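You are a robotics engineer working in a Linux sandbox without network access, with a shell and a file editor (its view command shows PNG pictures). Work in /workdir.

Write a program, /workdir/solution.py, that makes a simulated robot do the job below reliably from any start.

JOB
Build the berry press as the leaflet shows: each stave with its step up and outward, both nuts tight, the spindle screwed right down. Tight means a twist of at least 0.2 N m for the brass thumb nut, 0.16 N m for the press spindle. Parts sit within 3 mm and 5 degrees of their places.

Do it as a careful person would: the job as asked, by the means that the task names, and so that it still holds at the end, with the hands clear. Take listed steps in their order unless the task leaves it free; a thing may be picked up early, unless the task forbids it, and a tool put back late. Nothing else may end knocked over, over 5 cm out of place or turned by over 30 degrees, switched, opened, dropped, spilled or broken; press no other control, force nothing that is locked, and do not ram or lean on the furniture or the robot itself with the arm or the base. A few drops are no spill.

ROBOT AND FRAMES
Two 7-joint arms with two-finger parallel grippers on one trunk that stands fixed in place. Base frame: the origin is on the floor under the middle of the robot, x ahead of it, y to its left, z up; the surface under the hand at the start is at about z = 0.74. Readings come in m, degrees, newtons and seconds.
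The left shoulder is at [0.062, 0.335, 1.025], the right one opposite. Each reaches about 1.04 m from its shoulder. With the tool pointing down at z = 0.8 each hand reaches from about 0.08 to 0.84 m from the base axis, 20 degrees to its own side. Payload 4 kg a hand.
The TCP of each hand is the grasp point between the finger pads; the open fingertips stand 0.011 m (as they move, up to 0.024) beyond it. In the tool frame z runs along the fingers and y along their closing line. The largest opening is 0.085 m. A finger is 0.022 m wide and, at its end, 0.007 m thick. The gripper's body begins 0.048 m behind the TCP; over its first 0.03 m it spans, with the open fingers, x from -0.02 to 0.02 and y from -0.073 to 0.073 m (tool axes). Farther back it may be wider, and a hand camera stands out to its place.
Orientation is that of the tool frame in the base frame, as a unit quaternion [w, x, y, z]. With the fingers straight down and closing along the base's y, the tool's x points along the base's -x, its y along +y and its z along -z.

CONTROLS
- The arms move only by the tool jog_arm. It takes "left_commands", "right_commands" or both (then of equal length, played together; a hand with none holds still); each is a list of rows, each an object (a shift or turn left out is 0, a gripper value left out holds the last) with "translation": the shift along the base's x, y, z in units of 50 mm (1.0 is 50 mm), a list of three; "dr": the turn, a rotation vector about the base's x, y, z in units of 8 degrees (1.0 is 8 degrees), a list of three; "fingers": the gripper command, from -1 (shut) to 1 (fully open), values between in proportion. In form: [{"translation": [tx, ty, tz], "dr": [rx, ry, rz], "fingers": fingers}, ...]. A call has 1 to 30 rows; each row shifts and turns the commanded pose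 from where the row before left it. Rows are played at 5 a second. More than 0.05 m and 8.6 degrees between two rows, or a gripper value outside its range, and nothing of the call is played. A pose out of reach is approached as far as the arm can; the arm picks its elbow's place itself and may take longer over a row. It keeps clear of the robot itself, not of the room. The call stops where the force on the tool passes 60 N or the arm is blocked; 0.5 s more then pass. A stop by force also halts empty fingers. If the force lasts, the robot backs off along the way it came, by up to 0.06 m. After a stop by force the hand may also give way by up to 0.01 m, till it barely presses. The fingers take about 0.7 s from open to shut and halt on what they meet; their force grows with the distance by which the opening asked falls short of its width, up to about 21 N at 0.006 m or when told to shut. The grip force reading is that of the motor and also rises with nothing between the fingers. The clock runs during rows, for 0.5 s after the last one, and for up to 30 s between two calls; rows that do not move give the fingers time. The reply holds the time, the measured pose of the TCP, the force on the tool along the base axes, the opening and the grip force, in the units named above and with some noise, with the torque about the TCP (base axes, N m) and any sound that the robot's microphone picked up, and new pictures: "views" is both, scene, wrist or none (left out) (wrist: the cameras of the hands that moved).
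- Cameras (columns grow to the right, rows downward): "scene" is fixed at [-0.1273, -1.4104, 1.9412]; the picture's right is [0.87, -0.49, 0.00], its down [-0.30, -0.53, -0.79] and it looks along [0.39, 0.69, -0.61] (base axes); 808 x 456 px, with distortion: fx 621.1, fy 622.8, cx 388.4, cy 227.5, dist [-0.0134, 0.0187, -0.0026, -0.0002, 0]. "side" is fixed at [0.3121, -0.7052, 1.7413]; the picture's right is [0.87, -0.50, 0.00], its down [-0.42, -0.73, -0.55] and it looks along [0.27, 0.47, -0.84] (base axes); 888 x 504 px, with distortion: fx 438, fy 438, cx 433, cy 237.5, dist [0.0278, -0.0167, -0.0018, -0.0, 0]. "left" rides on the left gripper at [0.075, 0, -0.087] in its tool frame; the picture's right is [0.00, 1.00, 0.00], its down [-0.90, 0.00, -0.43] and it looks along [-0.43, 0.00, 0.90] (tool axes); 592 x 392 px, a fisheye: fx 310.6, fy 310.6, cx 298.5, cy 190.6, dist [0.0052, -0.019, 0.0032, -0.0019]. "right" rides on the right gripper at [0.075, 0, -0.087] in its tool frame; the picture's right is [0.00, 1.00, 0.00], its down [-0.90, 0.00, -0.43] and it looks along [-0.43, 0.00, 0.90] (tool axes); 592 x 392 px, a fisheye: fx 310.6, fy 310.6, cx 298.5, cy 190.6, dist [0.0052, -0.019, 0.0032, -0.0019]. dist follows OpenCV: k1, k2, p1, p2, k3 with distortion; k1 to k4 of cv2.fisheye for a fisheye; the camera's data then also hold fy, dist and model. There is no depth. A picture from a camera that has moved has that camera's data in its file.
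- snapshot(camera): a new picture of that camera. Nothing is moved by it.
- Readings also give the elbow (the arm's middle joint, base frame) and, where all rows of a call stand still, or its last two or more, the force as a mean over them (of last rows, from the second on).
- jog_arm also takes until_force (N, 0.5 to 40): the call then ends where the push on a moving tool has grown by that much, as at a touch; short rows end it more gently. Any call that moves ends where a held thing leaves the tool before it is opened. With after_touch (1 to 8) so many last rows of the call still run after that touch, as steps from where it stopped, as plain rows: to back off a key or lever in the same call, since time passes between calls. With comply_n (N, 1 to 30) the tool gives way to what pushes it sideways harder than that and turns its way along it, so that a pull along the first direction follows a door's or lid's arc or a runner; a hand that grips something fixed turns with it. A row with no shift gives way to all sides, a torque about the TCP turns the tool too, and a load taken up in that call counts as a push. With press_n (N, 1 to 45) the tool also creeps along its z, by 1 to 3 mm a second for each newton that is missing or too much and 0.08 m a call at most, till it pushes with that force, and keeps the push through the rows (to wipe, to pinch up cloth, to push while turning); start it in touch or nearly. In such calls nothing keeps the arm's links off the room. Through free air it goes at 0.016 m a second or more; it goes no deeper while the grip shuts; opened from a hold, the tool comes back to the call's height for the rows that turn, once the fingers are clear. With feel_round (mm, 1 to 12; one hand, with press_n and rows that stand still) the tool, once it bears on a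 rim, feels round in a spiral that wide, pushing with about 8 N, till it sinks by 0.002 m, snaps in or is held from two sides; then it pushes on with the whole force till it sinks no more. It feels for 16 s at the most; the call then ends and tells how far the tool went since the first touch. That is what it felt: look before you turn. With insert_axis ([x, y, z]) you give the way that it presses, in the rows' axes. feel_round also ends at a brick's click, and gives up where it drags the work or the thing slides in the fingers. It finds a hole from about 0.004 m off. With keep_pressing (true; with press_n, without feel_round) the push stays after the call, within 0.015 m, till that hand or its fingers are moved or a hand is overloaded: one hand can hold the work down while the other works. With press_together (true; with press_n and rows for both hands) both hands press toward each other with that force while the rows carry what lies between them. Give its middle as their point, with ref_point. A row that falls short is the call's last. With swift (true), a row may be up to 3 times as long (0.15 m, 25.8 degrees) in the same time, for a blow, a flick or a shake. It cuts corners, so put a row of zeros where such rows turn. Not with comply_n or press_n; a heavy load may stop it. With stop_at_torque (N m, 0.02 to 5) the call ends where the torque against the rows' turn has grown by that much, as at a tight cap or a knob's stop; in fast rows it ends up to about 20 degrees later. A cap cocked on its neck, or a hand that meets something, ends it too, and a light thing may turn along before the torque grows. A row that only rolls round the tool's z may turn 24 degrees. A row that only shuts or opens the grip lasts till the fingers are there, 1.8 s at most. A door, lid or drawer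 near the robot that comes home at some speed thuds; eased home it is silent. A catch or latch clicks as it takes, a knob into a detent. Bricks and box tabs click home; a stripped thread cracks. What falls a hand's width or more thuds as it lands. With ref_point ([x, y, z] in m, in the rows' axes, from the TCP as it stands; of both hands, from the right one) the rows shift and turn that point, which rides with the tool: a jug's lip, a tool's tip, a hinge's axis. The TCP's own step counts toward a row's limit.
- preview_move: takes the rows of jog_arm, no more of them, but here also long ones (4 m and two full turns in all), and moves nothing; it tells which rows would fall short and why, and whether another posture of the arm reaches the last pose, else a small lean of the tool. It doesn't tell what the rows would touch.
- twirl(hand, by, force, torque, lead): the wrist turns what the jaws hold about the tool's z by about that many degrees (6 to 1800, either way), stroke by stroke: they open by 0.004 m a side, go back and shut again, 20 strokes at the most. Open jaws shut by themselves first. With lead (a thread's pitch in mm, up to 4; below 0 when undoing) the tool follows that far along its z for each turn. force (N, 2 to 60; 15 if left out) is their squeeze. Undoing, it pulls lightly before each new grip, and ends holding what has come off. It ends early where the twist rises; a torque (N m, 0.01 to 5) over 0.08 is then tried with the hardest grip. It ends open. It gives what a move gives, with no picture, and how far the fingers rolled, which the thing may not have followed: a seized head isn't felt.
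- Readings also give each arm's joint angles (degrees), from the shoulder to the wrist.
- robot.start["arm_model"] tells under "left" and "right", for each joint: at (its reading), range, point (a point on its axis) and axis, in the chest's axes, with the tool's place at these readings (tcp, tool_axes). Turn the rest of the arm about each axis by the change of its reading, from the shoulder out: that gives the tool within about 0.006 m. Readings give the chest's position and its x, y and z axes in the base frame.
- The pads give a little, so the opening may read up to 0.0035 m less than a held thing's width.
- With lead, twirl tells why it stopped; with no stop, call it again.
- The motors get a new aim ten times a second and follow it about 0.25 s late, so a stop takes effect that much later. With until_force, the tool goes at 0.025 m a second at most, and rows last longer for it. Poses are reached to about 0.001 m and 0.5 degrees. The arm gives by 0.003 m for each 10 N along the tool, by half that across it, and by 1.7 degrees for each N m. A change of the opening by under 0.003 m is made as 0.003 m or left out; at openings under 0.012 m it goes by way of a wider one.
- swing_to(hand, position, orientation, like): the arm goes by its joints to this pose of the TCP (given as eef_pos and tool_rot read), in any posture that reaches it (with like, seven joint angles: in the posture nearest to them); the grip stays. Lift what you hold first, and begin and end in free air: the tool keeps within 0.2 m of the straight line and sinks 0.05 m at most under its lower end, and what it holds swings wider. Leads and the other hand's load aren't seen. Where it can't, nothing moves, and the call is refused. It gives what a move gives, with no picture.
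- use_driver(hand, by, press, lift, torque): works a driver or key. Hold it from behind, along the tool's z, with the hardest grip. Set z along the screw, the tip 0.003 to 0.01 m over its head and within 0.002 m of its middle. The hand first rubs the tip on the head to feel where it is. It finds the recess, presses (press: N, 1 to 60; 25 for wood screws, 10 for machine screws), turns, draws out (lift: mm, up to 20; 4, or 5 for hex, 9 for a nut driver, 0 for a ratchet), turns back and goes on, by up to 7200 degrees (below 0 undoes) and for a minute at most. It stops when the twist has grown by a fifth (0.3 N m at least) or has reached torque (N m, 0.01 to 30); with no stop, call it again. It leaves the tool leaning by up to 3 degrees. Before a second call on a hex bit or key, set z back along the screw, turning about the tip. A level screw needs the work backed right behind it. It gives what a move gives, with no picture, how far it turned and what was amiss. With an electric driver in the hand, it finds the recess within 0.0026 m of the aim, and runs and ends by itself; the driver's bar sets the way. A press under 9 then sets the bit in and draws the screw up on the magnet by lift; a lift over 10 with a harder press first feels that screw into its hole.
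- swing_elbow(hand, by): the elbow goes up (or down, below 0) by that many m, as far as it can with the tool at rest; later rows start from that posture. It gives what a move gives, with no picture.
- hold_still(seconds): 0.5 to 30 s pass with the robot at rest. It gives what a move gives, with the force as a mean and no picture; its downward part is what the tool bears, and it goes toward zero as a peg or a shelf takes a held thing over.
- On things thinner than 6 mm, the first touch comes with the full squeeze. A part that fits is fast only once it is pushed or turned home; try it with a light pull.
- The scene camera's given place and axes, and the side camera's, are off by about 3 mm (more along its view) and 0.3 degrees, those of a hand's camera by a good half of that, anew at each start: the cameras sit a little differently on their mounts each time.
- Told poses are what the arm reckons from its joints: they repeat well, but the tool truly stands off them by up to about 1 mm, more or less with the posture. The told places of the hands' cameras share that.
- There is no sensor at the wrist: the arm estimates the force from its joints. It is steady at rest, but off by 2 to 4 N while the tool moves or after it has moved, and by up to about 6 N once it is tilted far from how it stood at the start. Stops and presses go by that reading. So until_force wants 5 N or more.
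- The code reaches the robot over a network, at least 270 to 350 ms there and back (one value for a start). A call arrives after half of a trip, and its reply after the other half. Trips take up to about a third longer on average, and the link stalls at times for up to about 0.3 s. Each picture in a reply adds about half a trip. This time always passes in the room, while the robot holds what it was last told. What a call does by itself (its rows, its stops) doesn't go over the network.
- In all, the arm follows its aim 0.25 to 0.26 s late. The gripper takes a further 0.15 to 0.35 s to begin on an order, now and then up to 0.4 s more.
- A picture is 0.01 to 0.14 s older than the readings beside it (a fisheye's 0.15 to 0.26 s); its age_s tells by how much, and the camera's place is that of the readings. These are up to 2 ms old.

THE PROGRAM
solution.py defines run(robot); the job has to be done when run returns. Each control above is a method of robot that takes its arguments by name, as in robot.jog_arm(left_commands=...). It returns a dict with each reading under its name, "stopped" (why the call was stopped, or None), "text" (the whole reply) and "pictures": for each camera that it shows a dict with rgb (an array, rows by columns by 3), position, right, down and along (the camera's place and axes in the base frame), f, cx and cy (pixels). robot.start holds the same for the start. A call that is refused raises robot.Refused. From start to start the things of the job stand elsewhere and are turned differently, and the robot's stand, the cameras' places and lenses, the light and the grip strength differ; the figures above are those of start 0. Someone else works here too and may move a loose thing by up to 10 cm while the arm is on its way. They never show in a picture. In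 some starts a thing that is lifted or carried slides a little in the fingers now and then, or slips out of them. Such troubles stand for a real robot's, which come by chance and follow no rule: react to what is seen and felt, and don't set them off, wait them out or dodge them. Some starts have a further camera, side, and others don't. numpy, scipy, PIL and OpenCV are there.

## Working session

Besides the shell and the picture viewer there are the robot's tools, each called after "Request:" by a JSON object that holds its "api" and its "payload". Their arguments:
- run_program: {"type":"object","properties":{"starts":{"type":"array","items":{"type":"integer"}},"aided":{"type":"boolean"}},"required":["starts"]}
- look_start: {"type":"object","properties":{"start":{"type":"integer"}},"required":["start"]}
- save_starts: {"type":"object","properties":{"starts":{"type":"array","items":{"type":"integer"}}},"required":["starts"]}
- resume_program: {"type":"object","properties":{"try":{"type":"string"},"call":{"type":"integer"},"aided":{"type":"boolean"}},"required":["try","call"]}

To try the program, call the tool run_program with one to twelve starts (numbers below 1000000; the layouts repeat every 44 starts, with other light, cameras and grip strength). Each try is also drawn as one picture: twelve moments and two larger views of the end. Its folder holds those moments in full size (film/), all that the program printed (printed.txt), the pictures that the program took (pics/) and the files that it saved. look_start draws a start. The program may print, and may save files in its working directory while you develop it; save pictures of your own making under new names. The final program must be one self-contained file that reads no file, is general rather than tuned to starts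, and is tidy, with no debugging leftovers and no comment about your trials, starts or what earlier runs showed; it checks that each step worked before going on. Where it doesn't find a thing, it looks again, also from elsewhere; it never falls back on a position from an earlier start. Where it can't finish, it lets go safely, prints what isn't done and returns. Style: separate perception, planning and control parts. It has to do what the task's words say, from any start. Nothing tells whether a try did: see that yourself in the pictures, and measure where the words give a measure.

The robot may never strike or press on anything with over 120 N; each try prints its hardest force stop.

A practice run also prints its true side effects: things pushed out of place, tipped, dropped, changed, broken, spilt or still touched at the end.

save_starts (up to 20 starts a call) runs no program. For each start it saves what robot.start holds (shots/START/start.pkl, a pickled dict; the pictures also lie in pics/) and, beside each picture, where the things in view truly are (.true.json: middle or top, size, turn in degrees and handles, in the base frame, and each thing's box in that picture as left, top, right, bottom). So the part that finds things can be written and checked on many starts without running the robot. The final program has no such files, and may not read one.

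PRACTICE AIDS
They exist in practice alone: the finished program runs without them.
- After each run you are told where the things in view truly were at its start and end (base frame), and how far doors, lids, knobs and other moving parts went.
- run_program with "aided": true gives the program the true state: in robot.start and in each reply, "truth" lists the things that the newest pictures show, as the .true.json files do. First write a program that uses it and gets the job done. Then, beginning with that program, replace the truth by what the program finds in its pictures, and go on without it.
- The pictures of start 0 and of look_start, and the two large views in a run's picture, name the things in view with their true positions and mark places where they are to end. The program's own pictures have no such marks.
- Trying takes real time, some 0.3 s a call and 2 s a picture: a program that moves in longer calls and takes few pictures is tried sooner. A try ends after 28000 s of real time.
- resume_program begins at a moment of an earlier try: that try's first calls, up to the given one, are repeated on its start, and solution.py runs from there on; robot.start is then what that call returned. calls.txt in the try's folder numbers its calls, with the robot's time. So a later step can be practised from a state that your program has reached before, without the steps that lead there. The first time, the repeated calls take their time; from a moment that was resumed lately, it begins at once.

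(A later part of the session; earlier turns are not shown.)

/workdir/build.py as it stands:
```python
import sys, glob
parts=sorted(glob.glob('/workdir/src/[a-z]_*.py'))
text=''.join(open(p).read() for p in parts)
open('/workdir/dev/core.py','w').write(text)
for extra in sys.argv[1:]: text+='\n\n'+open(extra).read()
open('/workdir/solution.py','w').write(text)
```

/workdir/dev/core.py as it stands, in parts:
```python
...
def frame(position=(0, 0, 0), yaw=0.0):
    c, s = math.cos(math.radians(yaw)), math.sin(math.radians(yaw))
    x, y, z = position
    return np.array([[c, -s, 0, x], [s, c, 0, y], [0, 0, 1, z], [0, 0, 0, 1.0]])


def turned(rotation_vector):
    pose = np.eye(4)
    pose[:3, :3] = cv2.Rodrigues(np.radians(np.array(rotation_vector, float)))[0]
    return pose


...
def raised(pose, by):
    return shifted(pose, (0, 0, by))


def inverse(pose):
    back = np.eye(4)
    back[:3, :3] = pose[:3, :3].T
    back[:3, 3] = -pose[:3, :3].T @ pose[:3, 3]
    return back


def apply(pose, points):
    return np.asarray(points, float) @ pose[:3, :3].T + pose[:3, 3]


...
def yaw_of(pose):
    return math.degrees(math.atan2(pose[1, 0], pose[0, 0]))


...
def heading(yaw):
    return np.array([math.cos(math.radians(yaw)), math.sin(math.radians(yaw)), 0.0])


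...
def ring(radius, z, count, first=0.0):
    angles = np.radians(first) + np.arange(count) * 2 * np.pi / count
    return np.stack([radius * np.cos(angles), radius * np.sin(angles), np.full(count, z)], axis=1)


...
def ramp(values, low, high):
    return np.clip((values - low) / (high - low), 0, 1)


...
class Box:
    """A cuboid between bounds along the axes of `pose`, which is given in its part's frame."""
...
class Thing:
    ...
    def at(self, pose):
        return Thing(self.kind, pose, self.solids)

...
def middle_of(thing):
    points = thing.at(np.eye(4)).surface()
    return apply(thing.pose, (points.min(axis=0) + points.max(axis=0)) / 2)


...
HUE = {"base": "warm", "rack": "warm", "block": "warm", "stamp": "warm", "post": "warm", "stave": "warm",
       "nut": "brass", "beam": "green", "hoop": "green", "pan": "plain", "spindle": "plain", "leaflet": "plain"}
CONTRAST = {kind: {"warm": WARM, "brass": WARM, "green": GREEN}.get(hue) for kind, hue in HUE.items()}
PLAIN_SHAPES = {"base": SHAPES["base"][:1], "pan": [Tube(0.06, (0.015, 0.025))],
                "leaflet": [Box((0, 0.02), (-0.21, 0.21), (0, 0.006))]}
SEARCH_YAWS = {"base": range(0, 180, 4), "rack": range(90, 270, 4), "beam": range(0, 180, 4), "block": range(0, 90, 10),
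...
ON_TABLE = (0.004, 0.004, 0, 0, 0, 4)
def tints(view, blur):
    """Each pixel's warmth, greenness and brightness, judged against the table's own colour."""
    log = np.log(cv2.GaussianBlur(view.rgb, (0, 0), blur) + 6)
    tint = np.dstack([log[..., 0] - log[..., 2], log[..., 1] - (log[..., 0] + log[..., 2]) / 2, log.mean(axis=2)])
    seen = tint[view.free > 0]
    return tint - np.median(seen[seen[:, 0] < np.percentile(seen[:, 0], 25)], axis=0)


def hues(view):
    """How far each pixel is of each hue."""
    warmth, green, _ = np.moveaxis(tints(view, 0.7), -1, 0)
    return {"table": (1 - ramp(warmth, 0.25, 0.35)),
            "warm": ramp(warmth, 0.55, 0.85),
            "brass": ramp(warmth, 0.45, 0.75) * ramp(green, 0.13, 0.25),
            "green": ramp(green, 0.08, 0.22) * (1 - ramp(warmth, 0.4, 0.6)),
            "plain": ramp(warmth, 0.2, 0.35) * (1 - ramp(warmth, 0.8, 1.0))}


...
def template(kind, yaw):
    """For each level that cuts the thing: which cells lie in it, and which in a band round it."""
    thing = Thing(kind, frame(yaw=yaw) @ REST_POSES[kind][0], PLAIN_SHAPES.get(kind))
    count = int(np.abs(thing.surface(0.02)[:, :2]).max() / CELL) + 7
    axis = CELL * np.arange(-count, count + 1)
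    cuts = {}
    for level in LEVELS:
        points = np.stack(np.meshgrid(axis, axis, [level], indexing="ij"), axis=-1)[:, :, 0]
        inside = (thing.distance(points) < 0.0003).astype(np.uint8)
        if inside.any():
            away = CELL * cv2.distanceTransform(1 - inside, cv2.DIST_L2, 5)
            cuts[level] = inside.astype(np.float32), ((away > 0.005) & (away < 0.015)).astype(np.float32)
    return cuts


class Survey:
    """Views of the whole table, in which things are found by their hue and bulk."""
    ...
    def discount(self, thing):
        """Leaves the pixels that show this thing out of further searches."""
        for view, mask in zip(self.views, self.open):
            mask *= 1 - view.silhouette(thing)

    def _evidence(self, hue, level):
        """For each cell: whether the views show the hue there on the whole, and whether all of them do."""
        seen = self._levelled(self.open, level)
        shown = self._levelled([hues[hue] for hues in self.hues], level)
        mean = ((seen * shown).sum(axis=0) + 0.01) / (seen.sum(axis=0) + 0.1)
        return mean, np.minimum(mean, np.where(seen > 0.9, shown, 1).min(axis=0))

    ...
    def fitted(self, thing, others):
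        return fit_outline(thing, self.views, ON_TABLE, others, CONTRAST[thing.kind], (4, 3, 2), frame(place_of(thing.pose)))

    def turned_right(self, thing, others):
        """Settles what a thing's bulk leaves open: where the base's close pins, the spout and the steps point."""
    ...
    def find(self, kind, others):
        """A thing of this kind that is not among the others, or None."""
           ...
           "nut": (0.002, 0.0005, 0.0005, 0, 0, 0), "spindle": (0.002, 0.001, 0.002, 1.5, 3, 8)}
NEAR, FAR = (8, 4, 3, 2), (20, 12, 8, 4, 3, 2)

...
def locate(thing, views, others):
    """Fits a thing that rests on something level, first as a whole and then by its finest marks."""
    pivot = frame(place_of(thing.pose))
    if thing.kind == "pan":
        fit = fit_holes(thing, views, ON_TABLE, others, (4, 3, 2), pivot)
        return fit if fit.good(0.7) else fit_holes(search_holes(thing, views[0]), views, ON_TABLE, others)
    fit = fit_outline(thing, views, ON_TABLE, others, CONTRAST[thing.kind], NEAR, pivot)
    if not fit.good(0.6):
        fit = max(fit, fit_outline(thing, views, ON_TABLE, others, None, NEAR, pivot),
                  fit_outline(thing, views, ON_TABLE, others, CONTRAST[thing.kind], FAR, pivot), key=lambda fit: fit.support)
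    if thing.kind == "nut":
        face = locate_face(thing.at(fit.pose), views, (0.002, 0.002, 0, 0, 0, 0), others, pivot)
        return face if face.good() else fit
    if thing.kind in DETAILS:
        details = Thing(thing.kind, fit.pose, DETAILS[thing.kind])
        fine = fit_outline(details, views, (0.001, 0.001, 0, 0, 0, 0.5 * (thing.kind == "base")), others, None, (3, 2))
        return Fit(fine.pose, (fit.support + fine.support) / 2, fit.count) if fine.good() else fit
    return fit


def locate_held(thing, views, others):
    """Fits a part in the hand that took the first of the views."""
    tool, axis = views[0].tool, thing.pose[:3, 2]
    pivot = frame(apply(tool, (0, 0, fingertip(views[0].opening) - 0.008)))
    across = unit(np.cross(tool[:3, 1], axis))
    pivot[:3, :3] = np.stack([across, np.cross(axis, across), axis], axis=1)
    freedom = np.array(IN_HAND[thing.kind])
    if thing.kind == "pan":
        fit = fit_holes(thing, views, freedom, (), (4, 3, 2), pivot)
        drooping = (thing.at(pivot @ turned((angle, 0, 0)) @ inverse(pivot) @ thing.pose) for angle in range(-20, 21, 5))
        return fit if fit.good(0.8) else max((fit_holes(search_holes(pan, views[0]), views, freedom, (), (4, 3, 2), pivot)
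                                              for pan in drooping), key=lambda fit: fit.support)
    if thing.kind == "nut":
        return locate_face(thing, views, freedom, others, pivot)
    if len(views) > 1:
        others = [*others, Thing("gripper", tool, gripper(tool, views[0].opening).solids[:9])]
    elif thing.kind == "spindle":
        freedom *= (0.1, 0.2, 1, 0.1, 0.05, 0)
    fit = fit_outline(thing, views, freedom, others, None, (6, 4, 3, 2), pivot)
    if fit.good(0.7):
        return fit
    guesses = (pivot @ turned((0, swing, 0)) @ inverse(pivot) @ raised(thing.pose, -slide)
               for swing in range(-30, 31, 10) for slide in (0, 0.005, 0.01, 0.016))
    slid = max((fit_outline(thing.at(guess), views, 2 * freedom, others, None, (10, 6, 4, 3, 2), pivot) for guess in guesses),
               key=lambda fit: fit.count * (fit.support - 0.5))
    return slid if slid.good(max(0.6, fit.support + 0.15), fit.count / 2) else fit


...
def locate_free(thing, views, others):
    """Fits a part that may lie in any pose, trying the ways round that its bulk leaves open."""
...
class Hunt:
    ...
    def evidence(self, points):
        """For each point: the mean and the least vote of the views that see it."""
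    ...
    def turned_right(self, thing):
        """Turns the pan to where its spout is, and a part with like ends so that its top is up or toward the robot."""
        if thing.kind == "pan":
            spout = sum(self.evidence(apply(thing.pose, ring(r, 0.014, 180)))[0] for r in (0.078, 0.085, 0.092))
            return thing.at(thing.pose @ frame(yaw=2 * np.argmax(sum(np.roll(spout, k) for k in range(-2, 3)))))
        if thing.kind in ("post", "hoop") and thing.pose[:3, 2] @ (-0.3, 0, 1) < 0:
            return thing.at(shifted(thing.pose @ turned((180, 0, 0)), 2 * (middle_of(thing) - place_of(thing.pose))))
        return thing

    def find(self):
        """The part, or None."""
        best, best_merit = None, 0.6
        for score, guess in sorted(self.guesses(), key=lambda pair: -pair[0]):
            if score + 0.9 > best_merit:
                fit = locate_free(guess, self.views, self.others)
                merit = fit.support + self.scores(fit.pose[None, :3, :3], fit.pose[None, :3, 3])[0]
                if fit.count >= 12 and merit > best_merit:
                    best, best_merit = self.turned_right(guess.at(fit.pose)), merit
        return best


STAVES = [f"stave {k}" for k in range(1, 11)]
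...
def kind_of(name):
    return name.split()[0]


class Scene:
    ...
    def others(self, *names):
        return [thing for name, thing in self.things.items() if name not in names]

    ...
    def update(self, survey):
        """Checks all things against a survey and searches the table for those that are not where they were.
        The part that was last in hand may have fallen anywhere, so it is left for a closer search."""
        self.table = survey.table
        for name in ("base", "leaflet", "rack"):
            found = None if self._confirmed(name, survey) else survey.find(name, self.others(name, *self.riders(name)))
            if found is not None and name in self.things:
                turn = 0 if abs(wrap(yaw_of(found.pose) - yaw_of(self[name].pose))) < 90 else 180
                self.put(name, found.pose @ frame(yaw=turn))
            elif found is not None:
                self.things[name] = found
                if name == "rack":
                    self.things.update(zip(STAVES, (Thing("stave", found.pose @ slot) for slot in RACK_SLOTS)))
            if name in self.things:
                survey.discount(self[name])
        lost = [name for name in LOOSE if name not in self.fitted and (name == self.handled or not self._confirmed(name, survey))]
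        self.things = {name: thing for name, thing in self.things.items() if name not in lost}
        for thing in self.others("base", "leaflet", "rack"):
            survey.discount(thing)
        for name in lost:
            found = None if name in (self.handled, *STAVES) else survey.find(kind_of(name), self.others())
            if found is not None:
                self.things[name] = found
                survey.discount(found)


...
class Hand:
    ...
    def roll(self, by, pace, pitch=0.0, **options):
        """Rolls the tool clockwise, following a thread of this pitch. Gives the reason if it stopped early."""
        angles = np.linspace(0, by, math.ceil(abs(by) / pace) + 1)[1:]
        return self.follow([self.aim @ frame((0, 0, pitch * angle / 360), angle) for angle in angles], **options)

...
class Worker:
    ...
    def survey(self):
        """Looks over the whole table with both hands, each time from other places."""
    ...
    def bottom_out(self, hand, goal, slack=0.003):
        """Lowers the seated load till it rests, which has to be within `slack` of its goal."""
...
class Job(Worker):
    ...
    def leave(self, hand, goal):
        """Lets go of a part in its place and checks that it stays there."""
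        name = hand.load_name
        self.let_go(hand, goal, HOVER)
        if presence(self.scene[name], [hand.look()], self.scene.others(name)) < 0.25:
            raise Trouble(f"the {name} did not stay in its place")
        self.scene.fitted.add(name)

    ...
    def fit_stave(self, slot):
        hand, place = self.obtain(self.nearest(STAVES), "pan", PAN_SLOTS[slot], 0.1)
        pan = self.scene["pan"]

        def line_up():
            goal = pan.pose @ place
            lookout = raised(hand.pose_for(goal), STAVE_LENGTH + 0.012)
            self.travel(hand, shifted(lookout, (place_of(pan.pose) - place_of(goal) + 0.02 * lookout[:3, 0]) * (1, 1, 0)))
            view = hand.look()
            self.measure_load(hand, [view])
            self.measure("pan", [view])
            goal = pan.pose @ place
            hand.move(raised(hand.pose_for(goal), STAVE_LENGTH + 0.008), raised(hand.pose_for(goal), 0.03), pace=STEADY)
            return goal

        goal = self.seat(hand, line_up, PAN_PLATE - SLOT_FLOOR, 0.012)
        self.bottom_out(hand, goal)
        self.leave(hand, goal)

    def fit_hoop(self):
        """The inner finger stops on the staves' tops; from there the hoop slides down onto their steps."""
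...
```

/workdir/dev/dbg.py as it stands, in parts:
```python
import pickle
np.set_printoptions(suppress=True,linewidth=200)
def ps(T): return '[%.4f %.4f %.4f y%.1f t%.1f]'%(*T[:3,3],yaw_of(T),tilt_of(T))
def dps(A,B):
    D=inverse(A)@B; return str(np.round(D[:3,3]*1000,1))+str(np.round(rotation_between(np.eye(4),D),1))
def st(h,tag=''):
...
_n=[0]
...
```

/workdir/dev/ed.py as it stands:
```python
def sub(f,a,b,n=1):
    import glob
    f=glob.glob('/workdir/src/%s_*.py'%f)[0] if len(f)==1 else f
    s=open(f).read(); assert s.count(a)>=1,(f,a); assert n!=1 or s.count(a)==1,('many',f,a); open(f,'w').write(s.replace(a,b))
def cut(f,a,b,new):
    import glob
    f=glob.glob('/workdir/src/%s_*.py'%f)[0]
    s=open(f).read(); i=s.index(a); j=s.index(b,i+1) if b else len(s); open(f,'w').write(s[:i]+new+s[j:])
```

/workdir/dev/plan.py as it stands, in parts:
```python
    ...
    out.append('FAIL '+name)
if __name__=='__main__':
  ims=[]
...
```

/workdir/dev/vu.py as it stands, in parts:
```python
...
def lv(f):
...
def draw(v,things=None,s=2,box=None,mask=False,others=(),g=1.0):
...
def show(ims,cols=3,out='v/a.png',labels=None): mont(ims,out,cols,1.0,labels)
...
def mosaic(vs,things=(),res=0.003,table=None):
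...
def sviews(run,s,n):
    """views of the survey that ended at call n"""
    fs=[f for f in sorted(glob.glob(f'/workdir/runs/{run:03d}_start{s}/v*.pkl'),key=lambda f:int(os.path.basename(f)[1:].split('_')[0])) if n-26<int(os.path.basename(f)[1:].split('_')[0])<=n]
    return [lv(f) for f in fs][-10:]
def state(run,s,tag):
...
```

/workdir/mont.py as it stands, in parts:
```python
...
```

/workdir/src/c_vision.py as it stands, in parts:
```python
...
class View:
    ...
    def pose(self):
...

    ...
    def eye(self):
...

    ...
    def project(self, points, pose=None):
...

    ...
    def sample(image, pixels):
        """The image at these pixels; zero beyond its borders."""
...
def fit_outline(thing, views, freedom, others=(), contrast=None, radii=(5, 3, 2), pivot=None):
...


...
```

```bash
cd /workdir/dev; cat > /tmp/e1.py <<'EOF'
from ed import *
sub('d','''    guesses = (pivot @ turned((0, swing, 0)) @ inverse(pivot) @ raised(thing.pose, -slide)
               for swing in range(-30, 31, 10) for slide in (0, 0.005, 0.01, 0.016))
''','''    slips = itertools.product(range(-30, 31, 10), (0, 0.005, 0.01, 0.016)) if thing.kind in HEAVY else [(0, 0)]
    guesses = (pivot @ turned((0, swing, 0)) @ inverse(pivot) @ raised(thing.pose, -slide) for swing, slide in slips)
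''')
sub('d','''NEAR, FAR =''','''HEAVY = ("post", "stamp", "beam")
NEAR, FAR =''')
sub('d','''        fit = max(fit, fit_outline(thing, views, ON_TABLE, others, None, NEAR, pivot),
                  fit_outline(thing, views, ON_TABLE, others, CONTRAST[thing.kind], FAR, pivot), key=lambda fit: fit.support)
''','''        any_edges = fit_outline(thing, views, ON_TABLE, others, None, NEAR, pivot)
        any_edges.support -= 0.1
        fit = max(fit, any_edges, fit_outline(thing, views, ON_TABLE, others, CONTRAST[thing.kind], FAR, pivot),
                  key=lambda fit: fit.support)
''')
cut('d','''        """Turns the pan to where its spout is, and a part''','''    def find(self):
        """The part, or None."""''','''        """Flips a part whose ends are alike in bulk so that its top is up or toward the robot, and finds the pan's spout."""
        if thing.kind in ("pan", "post", "hoop") and thing.pose[:3, 2] @ (-0.3, 0, 1) < 0:
            middle = frame(middle_of(thing.at(np.eye(4))))
            thing = thing.at(thing.pose @ middle @ turned((180, 0, 0)) @ inverse(middle))
        if thing.kind == "pan":
            spout = sum(self.evidence(apply(thing.pose, ring(r, 0.014, 180)))[0] for r in (0.078, 0.085, 0.092))
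            thing = thing.at(thing.pose @ frame(yaw=2 * np.argmax(sum(np.roll(spout, k) for k in range(-2, 3)))))
        return thing

''')
sub('d','fit = locate_free(guess, self.views, self.others)','fit = locate_free(self.turned_right(guess), self.views, self.others)')
sub('d','''            found = None if name in (self.handled, *STAVES) else survey.find(kind_of(name), self.others())''','''            found = None if name != "pan" and name in (self.handled, *STAVES) else survey.find(kind_of(name), self.others())''')
sub('h','''        self.bottom_out(hand, goal)
        self.leave(hand, goal)

    def fit_hoop''','''        self.bottom_out(hand, goal, 0.008)
        self.leave(hand, goal)

    def fit_hoop''')
EOF
PYTHONPATH=$PYTHONPATH:. python3 /tmp/e1.py; cd ..; python3 build.py; for s in 1 5 13 16 21; do echo "## $s"; grep -E "hunt pan|DROP pan|survey|TROUBLE" runs/059_start$s/log.txt | grep -v TRUTH | sed 's/< .*//' | cut -c1-200 | head -14; done
```

```text
## 1
[28] survey base[0.6027 0.0157 0.7400 y178.9 t0.0] leaflet[0.7366 -0.1056 0.7400 y8.4 t0.0] rack[0.5862 -0.3337 0.7400 y179.7 t0.0] pan[0.5912 0.2256 0.7400 y179.8 t0.0] beam[0.3960 0.0147 0.7400 y62.
[80] TROUBLE the fingers did not get hold of the nut 2 
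[107] survey nut 2[0.3801 -0.1661 0.7400 y-0.0 t0.0] MISSING ['beam']
[169] TROUBLE there is no free way for the hand 
[202] survey  MISSING ['pan']
[202] hunt pan 10 [0.6419 0.2104 0.7653 y60.3 t174.1] mid [0.649 0.225 0.751] 37s
[213] hunt pan 13 [0.6401 0.2113 0.7694 y57.8 t178.9] mid [0.649 0.225 0.755] 34s
[214] TROUBLE no hand can move the pan 
[241] survey  MISSING ['pan']
[241] hunt pan 10 [0.6401 0.2140 0.7681 y59.8 t171.3] mid [0.649 0.226 0.752] 34s
[252] hunt pan 13 [0.6401 0.2110 0.7695 y59.5 t178.6] mid [0.648 0.225 0.755] 54s
[253] TROUBLE no hand can move the pan 
[280] survey  MISSING ['pan']
[280] hunt pan 10 [0.6414 0.2112 0.7647 y61.5 t175.4] mid [0.65  0.224 0.749] 32s
## 5
[28] survey base[0.5763 0.0313 0.7400 y178.3 t0.0] leaflet[0.6978 0.0700 0.7400 y-6.2 t0.0] rack[0.5812 -0.2307 0.7400 y173.8 t0.0] pan[0.5600 0.2949 0.7400 y176.3 t0.0] beam[0.3552 0.0501 0.7400 y73.
[66] TROUBLE the right hand dropped it (harness) 
[93] survey block[0.4314 -0.3353 0.7400 y6.2 t0.0] spindle[0.2952 -0.2255 0.7460 y-68.0 t86.7] nut 2[0.4730 -0.1835 0.7400 y0.0 t0.0] MISSING ['beam']
[149] DROP pan [0.5592 0.2963 0.7600 y175.4 t0.2] None
[151] TROUBLE the left hand dropped it (harness) 
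[178] survey  MISSING ['pan']
[178] hunt pan 10 [0.5585 0.2961 0.7644 y175.1 t179.1] mid [0.543 0.298 0.749] 29s
[189] hunt pan 13 [0.5674 0.2955 0.7644 y-176.0 t168.5] mid [0.549 0.295 0.753] 30s
[190] TROUBLE no hand can move the pan 
[217] survey  MISSING ['pan']
[217] hunt pan 10 [0.5583 0.2948 0.7688 y174.7 t174.0] mid [0.544 0.297 0.752] 14s
[228] hunt pan 13 [0.5589 0.2958 0.7653 y176.0 t179.6] mid [0.543 0.297 0.75 ] 33s
[229] TROUBLE no hand can move the pan 
[256] survey  MISSING ['pan']
## 13
[28] survey base[0.6383 -0.0349 0.7400 y177.2 t0.0] leaflet[0.8141 0.0365 0.7400 y-17.1 t0.0] rack[0.6401 -0.3314 0.7400 y162.9 t0.0] pan[0.5844 0.2120 0.7400 y-175.3 t0.0] beam[0.4425 -0.0812 0.7400 
[129] TROUBLE there is no free way for the hand 
[162] survey  MISSING ['pan']
[162] hunt pan 10 [0.5376 0.5687 0.7378 y149.1 t7.1] mid [0.523 0.578 0.751] 31s
[172] hunt pan 13 [0.5352 0.5708 0.7679 y149.7 t174.7] mid [0.522 0.578 0.751] 33s
[173] TROUBLE no hand can move the pan 
[200] survey  MISSING ['pan']
[200] hunt pan 10 [0.5353 0.5708 0.7693 y149.8 t174.5] mid [0.523 0.579 0.753] 33s
[211] hunt pan 13 [0.5371 0.5695 0.7703 y148.1 t179.8] mid [0.523 0.578 0.755] 35s
[212] TROUBLE no hand can move the pan 
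[239] survey  MISSING ['pan']
[239] hunt pan 10 [0.5348 0.5721 0.7625 y90.8 t171.6] mid [0.536 0.587 0.746] 37s
[250] hunt pan 13 [0.5369 0.5701 0.7703 y150.5 t179.9] mid [0.523 0.578 0.755] 45s
[251] TROUBLE no hand can move the pan 
## 16
[28] survey base[0.5722 -0.0406 0.7400 y4.6 t0.0] rack[0.6131 -0.3169 0.7400 y164.7 t0.0] pan[0.5951 0.1849 0.7400 y170.5 t0.0] beam[0.3827 -0.0350 0.7400 y55.9 t0.0] hoop[0.7390 0.3906 0.7400 y0.7 t0
[57] TROUBLE the beam is not seen where it was 
[83] survey beam[0.3898 0.0355 0.7400 y55.4 t0.0] MISSING []
[153] TROUBLE there is no free way for the hand 
[187] survey leaflet[1.0270 -0.5820 0.7400 y-0.2 t0.0] spindle[0.7824 0.0862 0.7460 y-49.6 t86.7] MISSING ['pan']
[187] hunt pan 10 NONE 29s
[196] hunt pan 13 [0.4971 -0.5705 0.7617 y-70.1 t29.3] mid [ 0.509 -0.587  0.77 ] 37s
[205] hunt pan 16 [0.4925 -0.5828 0.7660 y-27.5 t179.1] mid [ 0.507 -0.59   0.751] 48s
[206] TROUBLE no hand can move the pan 
[233] survey  MISSING ['pan']
[233] hunt pan 10 [0.7564 0.0464 0.8001 y99.4 t90.6] mid [0.739 0.058 0.793] 14s
[243] hunt pan 13 NONE 45s
[253] hunt pan 16 [0.4873 -0.5557 0.7612 y90.4 t43.8] mid [ 0.493 -0.552  0.782] 56s
[262] hunt pan 19 NONE 55s
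## 21
[28] survey base[0.5925 -0.1035 0.7400 y177.5 t0.0] leaflet[0.7344 -0.1690 0.7400 y-2.6 t0.0] rack[0.5851 -0.4155 0.7400 y-179.9 t0.0] pan[0.4915 0.1145 0.7400 y177.6 t0.0] beam[0.3535 -0.1869 0.7400 
[126] TROUBLE there is no free way for the hand 
[159] survey  MISSING ['pan']
[159] hunt pan 10 [0.5551 0.4874 0.7628 y115.1 t170.9] mid [0.551 0.502 0.747] 11s
[169] hunt pan 13 [0.5562 0.4874 0.7655 y148.8 t178.2] mid [0.543 0.495 0.75 ] 35s
[170] TROUBLE no hand can move the pan 
[197] survey  MISSING ['pan']
[197] hunt pan 10 [0.5585 0.4904 0.7658 y150.5 t175.8] mid [0.545 0.497 0.75 ] 26s
[208] hunt pan 13 [0.5583 0.4884 0.7650 y151.0 t177.3] mid [0.544 0.496 0.75 ] 53s
[209] TROUBLE no hand can move the pan 
[236] survey  MISSING ['pan']
[236] hunt pan 10 [0.5577 0.4892 0.7700 y150.7 t172.7] mid [0.545 0.496 0.753] 19s
[247] hunt pan 13 [0.5582 0.4883 0.7651 y149.4 t177.1] mid [0.544 0.496 0.75 ] 47s
[248] TROUBLE no hand can move the pan 
```

```bash
cd /workdir/dev; cat > t7.py <<'EOF'
from vu import *
S,d=state(59,16,'r3'); vs=sviews(59,16,187)
print(len(vs), {n:ps(t.pose) for n,t in S.things.items() if 'stave' not in n})
show([mosaic(sviews(59,16,28),[],0.002),mosaic(vs,S.others(),0.002,S.table)],1)
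EOF
python3 t7.py; grep survey ../runs/059_start16/log.txt | grep -v TRUTH | head -1 | cut -c1-900
```

```text
10 {'base': '[0.4787 -0.0201 0.7400 y-10.6 t0.0]', 'rack': '[0.6131 -0.3169 0.7400 y164.7 t0.0]', 'hoop': '[0.7390 0.3906 0.7400 y0.7 t0.0]', 'stamp': '[0.3759 0.1695 0.7400 y0.0 t0.0]', 'block': '[0.4251 -0.4230 0.7400 y0.2 t0.0]', 'post 1': '[0.5291 0.4144 0.7400 y3.4 t0.0]', 'post 2': '[0.3984 0.2818 0.7400 y0.1 t0.0]', 'nut 1': '[0.4646 -0.3571 0.7400 y0.0 t0.0]', 'nut 2': '[0.3525 -0.1987 0.7400 y0.0 t0.0]', 'beam': '[0.3890 0.4650 0.7400 y-120.0 t0.0]', 'leaflet': '[1.0270 -0.5820 0.7400 y-0.2 t0.0]', 'spindle': '[0.7824 0.0862 0.7460 y-49.6 t86.7]', 'pan': '[0.4925 -0.5828 0.7660 y-27.5 t179.1]'}
[28] survey base[0.5722 -0.0406 0.7400 y4.6 t0.0] rack[0.6131 -0.3169 0.7400 y164.7 t0.0] pan[0.5951 0.1849 0.7400 y170.5 t0.0] beam[0.3827 -0.0350 0.7400 y55.9 t0.0] hoop[0.7390 0.3906 0.7400 y0.7 t0.0] stamp[0.3759 0.1695 0.7400 y0.0 t0.0] block[0.4251 -0.4230 0.7400 y0.2 t0.0] post 1[0.5291 0.4144 0.7400 y3.4 t0.0] post 2[0.3984 0.2818 0.7400 y0.1 t0.0] spindle[0.7321 0.1700 0.7460 y-10.6 t86.7] nut 1[0.4646 -0.3571 0.7400 y0.0 t0.0] nut 2[0.3525 -0.1987 0.7400 y0.0 t0.0] MISSING []
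```

View /workdir/v/a.png

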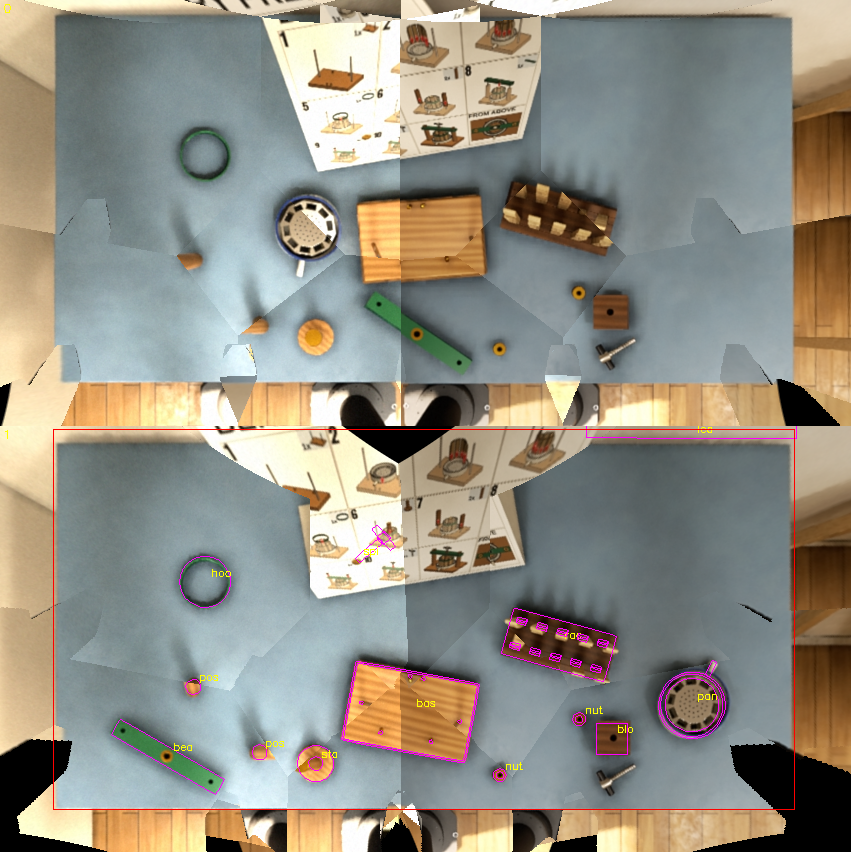

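```bash
cd /workdir/dev; cat > t7.py <<'EOF'
from vu import *
def first(run,s):
    fs=sorted(glob.glob(f'/workdir/runs/{run:03d}_start{s}/v*.pkl'),key=lambda f:int(os.path.basename(f)[1:].split('_')[0]))
    return [lv(f) for f in fs if int(os.path.basename(f)[1:].split('_')[0])<=28][:10]
if __name__=='__main__':
  for run in (56,59):
    for d in sorted(glob.glob(f'runs/{run:03d}_start*')):
        s=int(d.split('start')[1]); S=Survey(first(run,s)); b=S.find('base',[])
        if b is not None: S.discount(b)
        out=[]
        for sc,g in S.guesses('leaflet'):
            f=S.fitted(g,[b] if b else []); out.append('%.2f (%.2f %.2f y%.0f) %.2f/%d'%(sc,*g.pose[:2,3],yaw_of(g.pose),f.support,f.count))
        print(run,s,' | '.join(out),flush=True)
EOF
python3 t7.py
```

```text
56 10 0.51 (0.88 -0.03 y11) 0.78/912 | 0.48 (0.88 -0.06 y14) 0.65/898 | 0.48 (0.87 -0.01 y11) 0.59/938
56 11 0.66 (0.85 -0.01 y2) 0.67/1029 | 0.62 (0.85 -0.04 y2) 0.54/1006 | 0.60 (0.85 0.02 y2) 0.54/1033
56 12 0.65 (0.84 -0.06 y-7) 0.69/1091 | 0.60 (0.84 -0.03 y-7) 0.56/1082 | 0.60 (0.83 -0.08 y-7) 0.52/1098
56 15 0.50 (0.85 -0.02 y-1) 0.65/1056 | 0.49 (0.85 0.01 y-1) 0.42/1061 | 0.47 (0.85 -0.05 y2) 0.57/1059
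56 20 0.68 (0.85 -0.01 y-4) 0.90/1030 | 0.64 (0.85 -0.03 y-4) 0.60/1030 | 0.63 (0.85 0.02 y-4) 0.61/1021
56 22 0.69 (0.93 -0.16 y-1) 0.51/626 | 0.64 (0.93 -0.13 y-1) 0.41/626 | 0.63 (0.92 -0.19 y-1) 0.40/618
56 27 0.63 (0.87 -0.10 y14) 0.60/939 | 0.60 (0.88 -0.13 y14) 0.34/891 | 0.59 (0.87 -0.07 y11) 0.35/956
56 30 0.58 (0.85 -0.16 y8) 0.84/964 | 0.55 (0.85 -0.19 y8) 0.62/928 | 0.54 (0.85 -0.13 y5) 0.62/1005
56 4 0.66 (0.74 -0.21 y2) 0.89/1572 | 0.62 (0.74 -0.24 y2) 0.55/1530 | 0.61 (0.74 -0.18 y-1) 0.53/1602
56 6 0.66 (0.73 -0.09 y-1) 0.72/1705 | 0.63 (0.74 -0.06 y-1) 0.44/1727 | 0.62 (0.73 -0.11 y-1) 0.44/1693
56 7 0.66 (0.90 0.06 y-7) 0.60/806 | 0.62 (0.90 0.09 y-7) 0.45/785 | 0.60 (0.89 0.04 y-7) 0.42/814
56 8 0.58 (0.82 -0.06 y2) 0.56/1178 | 0.56 (0.82 -0.09 y2) 0.35/1161 | 0.55 (0.82 -0.03 y2) 0.34/1188
59 1 0.70 (0.74 -0.10 y8) 0.50/1605 | 0.69 (0.95 -0.09 y8) 0.22/552 | 0.68 (0.94 -0.00 y11) 0.13/635
59 13 0.69 (0.82 0.04 y-16) 0.76/1168 | 0.65 (0.81 0.01 y-16) 0.58/1205 | 0.65 (0.82 0.06 y-19) 0.60/1126
59 14 0.56 (0.76 -0.01 y-1) 0.62/1487 | 0.53 (0.76 0.01 y-1) 0.43/1490 | 0.52 (0.76 -0.04 y-1) 0.44/1481
59 16 0.64 (0.87 0.03 y38) 0.18/959 | 0.63 (0.86 0.05 y38) 0.18/1036 | 0.62 (0.89 0.01 y38) 0.23/893
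59 17 0.62 (0.79 -0.16 y-7) 0.50/1289 | 0.58 (0.79 -0.14 y-7) 0.39/1291 | 0.56 (0.78 -0.19 y-7) 0.41/1269
59 18 0.60 (0.81 0.03 y-7) 0.47/1251 | 0.57 (0.81 0.05 y-7) 0.40/1227 | 0.56 (0.80 0.00 y-7) 0.40/1269
59 19 0.63 (0.85 0.04 y14) 0.79/1043 | 0.60 (0.85 0.02 y14) 0.65/1020 | 0.58 (0.84 0.07 y14) 0.62/1071
59 2 0.70 (0.74 -0.10 y-4) 0.55/1652 | 0.67 (0.99 -0.12 y-1) 0.11/497 | 0.66 (0.99 -0.15 y-1) 0.10/494
59 21 0.58 (0.74 -0.17 y-4) 0.82/1638 | 0.56 (0.74 -0.14 y-4) 0.56/1659 | 0.54 (0.74 -0.19 y-4) 0.54/1607
59 3 0.70 (0.87 0.02 y-1) 0.83/961 | 0.65 (0.87 0.04 y-1) 0.64/949 | 0.65 (0.86 -0.01 y-1) 0.62/963
59 5 0.66 (0.70 0.07 y-7) 0.50/1910 | 0.63 (0.70 0.04 y-4) 0.44/1923 | 0.62 (0.70 0.10 y-7) 0.32/1869
59 9 0.68 (0.79 -0.10 y-16) 0.54/1344 | 0.64 (0.80 -0.07 y-16) 0.36/1310 | 0.61 (0.78 -0.13 y-13) 0.29/1353
```

```bash
cd /workdir/dev; cat > t8.py <<'EOF'
from t7 import *
ims=[]
for run,s in ((59,16),(59,5),(56,15)):
    S=Survey(first(run,s))
    for hue in ('plain','table'):
        m=S._evidence(hue,0.005)[0]; ims.append(cv2.cvtColor((255*m[::-1,::-1]).clip(0,255).astype(np.uint8),cv2.COLOR_GRAY2BGR))
show(ims,2)
EOF
python3 t8.py
```

```text
(no output)
```

View /workdir/v/a.png

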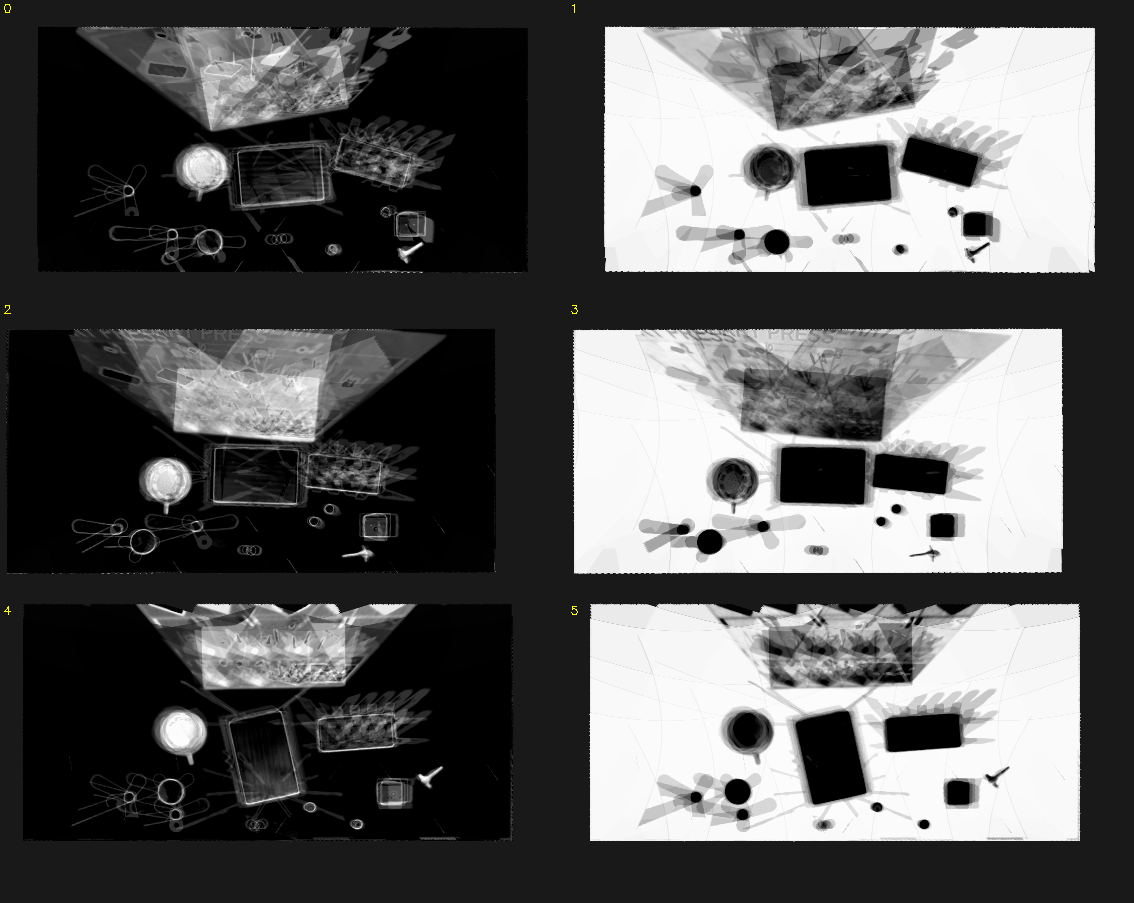

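```bash
cd /workdir/dev; cat > /tmp/e1.py <<'EOF'
from ed import *
sub('d','"spindle": "plain", "leaflet": "plain"}','"spindle": "plain", "leaflet": "paper"}')
sub('d','[Box((0, 0.02), (-0.21, 0.21), (0, 0.006))]','[Box((0, 0.12), (-0.21, 0.21), (0, 0.006))]')
sub('d','''            "warm": ramp(warmth, 0.55, 0.85),
''','''            "paper": ramp(warmth, 0.15, 0.3),
            "warm": ramp(warmth, 0.55, 0.85),
''')
EOF
PYTHONPATH=$PYTHONPATH:. python3 /tmp/e1.py; cd ..; python3 build.py; cd dev; python3 t7.py
```

```text
56 10 0.58 (0.88 -0.04 y14) 0.73/916 | 0.54 (0.60 -0.37 y8) 0.21/1516 | 0.54 (0.60 -0.32 y11) 0.12/1586
56 11 0.60 (0.85 -0.01 y2) 0.67/1029 | 0.53 (0.62 -0.40 y32) 0.14/1316 | 0.53 (0.66 -0.46 y29) 0.18/1134
56 12 0.59 (0.83 -0.06 y-7) 0.69/1093 | 0.54 (0.65 -0.35 y17) 0.16/1434 | 0.54 (0.64 -0.33 y14) 0.23/1518
56 15 0.55 (0.85 -0.03 y2) 0.93/1068 | 0.55 (0.66 -0.30 y5) 0.23/1613 | 0.54 (0.66 -0.33 y5) 0.21/1582
56 20 0.56 (0.85 -0.01 y-4) 0.90/1030 | 0.54 (0.61 -0.26 y-4) 0.27/1461 | 0.54 (0.61 -0.29 y-4) 0.26/1460
56 22 0.57 (0.92 -0.16 y-1) 0.64/629 | 0.55 (0.67 -0.52 y-16) 0.18/1209 | 0.55 (0.70 -0.42 y-16) 0.17/1176
56 27 0.58 (0.87 -0.10 y14) 0.61/940 | 0.54 (0.63 -0.46 y-25) 0.19/1343 | 0.53 (0.64 -0.44 y-25) 0.21/1372
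56 30 0.58 (0.85 -0.16 y8) 0.85/964 | 0.54 (0.67 -0.50 y-1) 0.17/1207 | 0.54 (0.67 -0.43 y2) 0.15/1264
56 4 0.60 (0.74 -0.21 y2) 0.89/1572 | 0.53 (0.57 -0.50 y11) 0.13/1137 | 0.53 (0.55 -0.48 y5) 0.11/1326
56 6 0.63 (0.73 -0.08 y-1) 0.73/1704 | 0.54 (0.73 -0.11 y-1) 0.43/1690 | 0.54 (0.73 -0.06 y-1) 0.45/1722
56 7 0.58 (0.89 0.06 y-4) 0.65/794 | 0.54 (0.72 -0.37 y17) 0.33/1173 | 0.54 (0.74 -0.43 y20) 0.22/1131
56 8 0.60 (0.82 -0.06 y2) 0.56/1178 | 0.52 (0.58 -0.33 y-7) 0.24/1410 | 0.52 (0.57 -0.43 y-7) 0.24/1404
59 1 0.61 (0.74 -0.10 y8) 0.50/1605 | 0.59 (0.81 -0.10 y11) 0.27/1206 | 0.54 (0.53 -0.34 y2) 0.15/1621
59 13 0.61 (0.81 0.03 y-16) 0.75/1168 | 0.55 (0.57 -0.37 y-19) 0.19/1552 | 0.55 (0.56 -0.40 y-19) 0.18/1515
59 14 0.59 (0.76 -0.01 y-1) 0.57/1494 | 0.54 (0.56 -0.34 y-19) 0.23/1633 | 0.53 (0.55 -0.37 y-19) 0.22/1560
59 16 0.69 (0.83 -0.03 y14) 0.23/1126 | 0.68 (0.82 0.00 y14) 0.21/1171 | 0.68 (0.84 0.09 y2) 0.20/1049
59 17 0.60 (0.78 -0.17 y-4) 0.52/1266 | 0.52 (0.55 -0.44 y-7) 0.22/1381 | 0.52 (0.54 -0.48 y-7) 0.20/1272
59 18 0.61 (0.81 0.03 y-7) 0.51/1246 | 0.54 (0.61 -0.39 y17) 0.14/1477 | 0.54 (0.60 -0.36 y14) 0.13/1515
59 19 0.60 (0.85 0.04 y14) 0.79/1043 | 0.55 (0.65 -0.27 y-16) 0.23/1587 | 0.55 (0.66 -0.24 y-16) 0.22/1529
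59 2 0.62 (0.74 -0.10 y-4) 0.55/1652 | 0.57 (0.95 -0.35 y2) 0.15/495 | 0.54 (0.95 -0.32 y2) 0.17/511
59 21 0.63 (0.73 -0.16 y-4) 0.82/1640 | 0.54 (0.74 -0.13 y-4) 0.55/1663 | 0.53 (0.53 -0.46 y-4) 0.18/1362
59 3 0.56 (0.86 0.02 y-1) 0.83/961 | 0.54 (0.63 -0.36 y-28) 0.19/1638 | 0.53 (0.64 -0.34 y-28) 0.25/1588
59 5 0.63 (0.77 0.07 y-7) 0.27/1409 | 0.62 (0.70 0.07 y-4) 0.66/1938 | 0.59 (0.80 0.06 y-7) 0.23/1250
59 9 0.60 (0.79 -0.10 y-13) 0.73/1354 | 0.53 (0.57 -0.40 y14) 0.18/1463 | 0.53 (0.58 -0.43 y14) 0.18/1422
```

```bash
cd /workdir/dev; cat > /tmp/e1.py <<'EOF'
from ed import *
sub('d','''            cuts[level] = inside.astype(np.float32), ((away > 0.005) & (away < 0.015)).astype(np.float32)
''','''            hidden = (kind == "leaflet") & (points @ heading(yaw) > 0.03)
            cuts[level] = inside.astype(np.float32), ((away > 0.005) & (away < 0.015) & ~hidden).astype(np.float32)
''')
sub('d','[Box((0, 0.12), (-0.21, 0.21), (0, 0.006))]','[Box((0, 0.06), (-0.21, 0.21), (0, 0.006))]')
EOF
PYTHONPATH=$PYTHONPATH:. python3 /tmp/e1.py; cd ..; python3 build.py; cd dev; python3 t7.py
```

```text
56 10 0.89 (0.88 -0.04 y14) 0.76/926 | 0.83 (0.88 -0.06 y14) 0.65/899 | 0.80 (0.87 -0.01 y14) 0.57/940
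56 11 0.96 (0.85 -0.01 y2) 0.67/1029 | 0.88 (0.85 -0.04 y2) 0.54/1006 | 0.87 (0.85 0.02 y2) 0.53/1034
56 12 0.96 (0.83 -0.06 y-7) 0.69/1093 | 0.88 (0.84 -0.03 y-7) 0.56/1081 | 0.87 (0.83 -0.08 y-7) 0.52/1098
56 15 0.87 (0.85 -0.03 y2) 0.93/1068 | 0.82 (0.85 -0.05 y2) 0.57/1057 | 0.81 (0.84 0.00 y2) 0.60/1063
56 20 0.96 (0.85 -0.01 y-4) 0.90/1030 | 0.89 (0.85 0.02 y-4) 0.61/1021 | 0.88 (0.85 -0.03 y-4) 0.60/1030
56 22 0.97 (0.92 -0.16 y-1) 0.65/628 | 0.88 (0.92 -0.13 y-1) 0.41/626 | 0.87 (0.92 -0.19 y-1) 0.40/618
56 27 0.96 (0.87 -0.10 y14) 0.61/940 | 0.89 (0.88 -0.13 y14) 0.36/892 | 0.88 (0.86 -0.08 y11) 0.36/961
56 30 0.95 (0.85 -0.16 y8) 0.85/964 | 0.88 (0.85 -0.19 y8) 0.63/921 | 0.86 (0.84 -0.14 y5) 0.62/1002
56 4 0.96 (0.73 -0.21 y2) 0.89/1572 | 0.90 (0.74 -0.24 y2) 0.55/1530 | 0.88 (0.73 -0.18 y-1) 0.53/1602
56 6 0.96 (0.73 -0.08 y-1) 0.73/1704 | 0.87 (0.73 -0.06 y-1) 0.45/1722 | 0.87 (0.73 -0.11 y-1) 0.43/1690
56 7 0.94 (0.89 0.06 y-4) 0.65/794 | 0.88 (0.90 0.08 y-7) 0.43/795 | 0.87 (0.89 0.03 y-4) 0.39/803
56 8 0.95 (0.82 -0.06 y2) 0.56/1178 | 0.86 (0.82 -0.03 y2) 0.35/1185 | 0.85 (0.82 -0.09 y2) 0.36/1165
59 1 0.96 (0.74 -0.10 y8) 0.50/1605 | 0.88 (0.73 -0.08 y8) 0.36/1642 | 0.88 (0.74 -0.13 y8) 0.41/1553
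59 13 0.97 (0.81 0.03 y-16) 0.75/1168 | 0.88 (0.82 0.06 y-19) 0.62/1128 | 0.87 (0.80 0.01 y-16) 0.57/1210
59 14 0.89 (0.76 -0.01 y-1) 0.57/1494 | 0.82 (0.76 -0.04 y2) 0.42/1492 | 0.82 (0.76 0.02 y-1) 0.42/1493
59 16 0.74 (0.83 0.06 y-22) 0.28/1109 | 0.73 (0.82 0.04 y-22) 0.26/1148 | 0.73 (0.84 0.09 y-25) 0.22/1075
59 17 0.95 (0.78 -0.17 y-4) 0.52/1266 | 0.88 (0.78 -0.20 y-4) 0.35/1264 | 0.87 (0.78 -0.14 y-7) 0.39/1289
59 18 0.97 (0.81 0.03 y-7) 0.51/1246 | 0.88 (0.81 0.06 y-7) 0.41/1228 | 0.88 (0.80 0.00 y-7) 0.39/1263
59 19 0.97 (0.85 0.04 y14) 0.79/1043 | 0.88 (0.85 0.01 y14) 0.66/1013 | 0.87 (0.84 0.06 y14) 0.65/1063
59 2 0.98 (0.74 -0.10 y-4) 0.55/1652 | 0.90 (0.74 -0.07 y-4) 0.34/1644 | 0.88 (0.74 -0.13 y-4) 0.35/1636
59 21 0.94 (0.73 -0.17 y-4) 0.82/1640 | 0.87 (0.74 -0.14 y-4) 0.55/1658 | 0.86 (0.73 -0.19 y-1) 0.55/1611
59 3 0.96 (0.86 0.02 y-1) 0.83/961 | 0.89 (0.86 0.04 y-1) 0.65/949 | 0.86 (0.86 -0.01 y-1) 0.62/963
59 5 0.93 (0.70 0.07 y-4) 0.66/1938 | 0.86 (0.69 0.04 y-4) 0.44/1925 | 0.83 (0.70 0.10 y-7) 0.26/1911
59 9 0.96 (0.79 -0.10 y-13) 0.73/1352 | 0.89 (0.79 -0.08 y-16) 0.37/1329 | 0.88 (0.78 -0.13 y-13) 0.49/1389
```

```bash
cd /workdir/dev; cat > t8.py <<'EOF'
from t7 import *
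ims=[]
vs=first(59,16)
P=apply(frame((.742,-.041,.74),9.4),[(0.01,y,0.015) for y in np.linspace(-.19,.19,20)])
for v in vs:
    T=tints(v,0.7); u=v.project(P); m=v.sample(v.free,u)>0.9
    if m.any(): print(m.sum(),np.round(np.median(v.sample(T.astype(np.float32),u)[m],axis=0),2),np.median(v.sample(v.rgb,u)[m],axis=0))
    ims.append(draw(v,[],1))
show(ims,4)
EOF
python3 t8.py
```

```text
18 [ 0.16 -0.04  0.36] [254.2583  254.45801 253.50684]
16 [ 0.2  -0.02  0.55] [254.73828 253.84082 241.14062]
20 [ 0.17 -0.03  0.43] [254.47363 254.26953 249.47852]
20 [ 0.16 -0.04  0.41] [254.07178 253.42676 252.84473]
19 [ 0.17 -0.04  0.44] [254.96777 254.64746 250.9043 ]
18 [ 0.33 -0.01  0.45] [242.09033 225.70752 198.07812]
20 [ 0.35 -0.01  0.44] [236.84131 218.31055 191.42188]
20 [ 0.49 -0.01  0.25] [191.2832  157.02734 122.3916 ]
20 [ 0.32 -0.01  0.52] [216.79883 203.69434 180.7666 ]
8 [ 0.32 -0.01  0.51] [217.12988 204.36914 182.60352]
```

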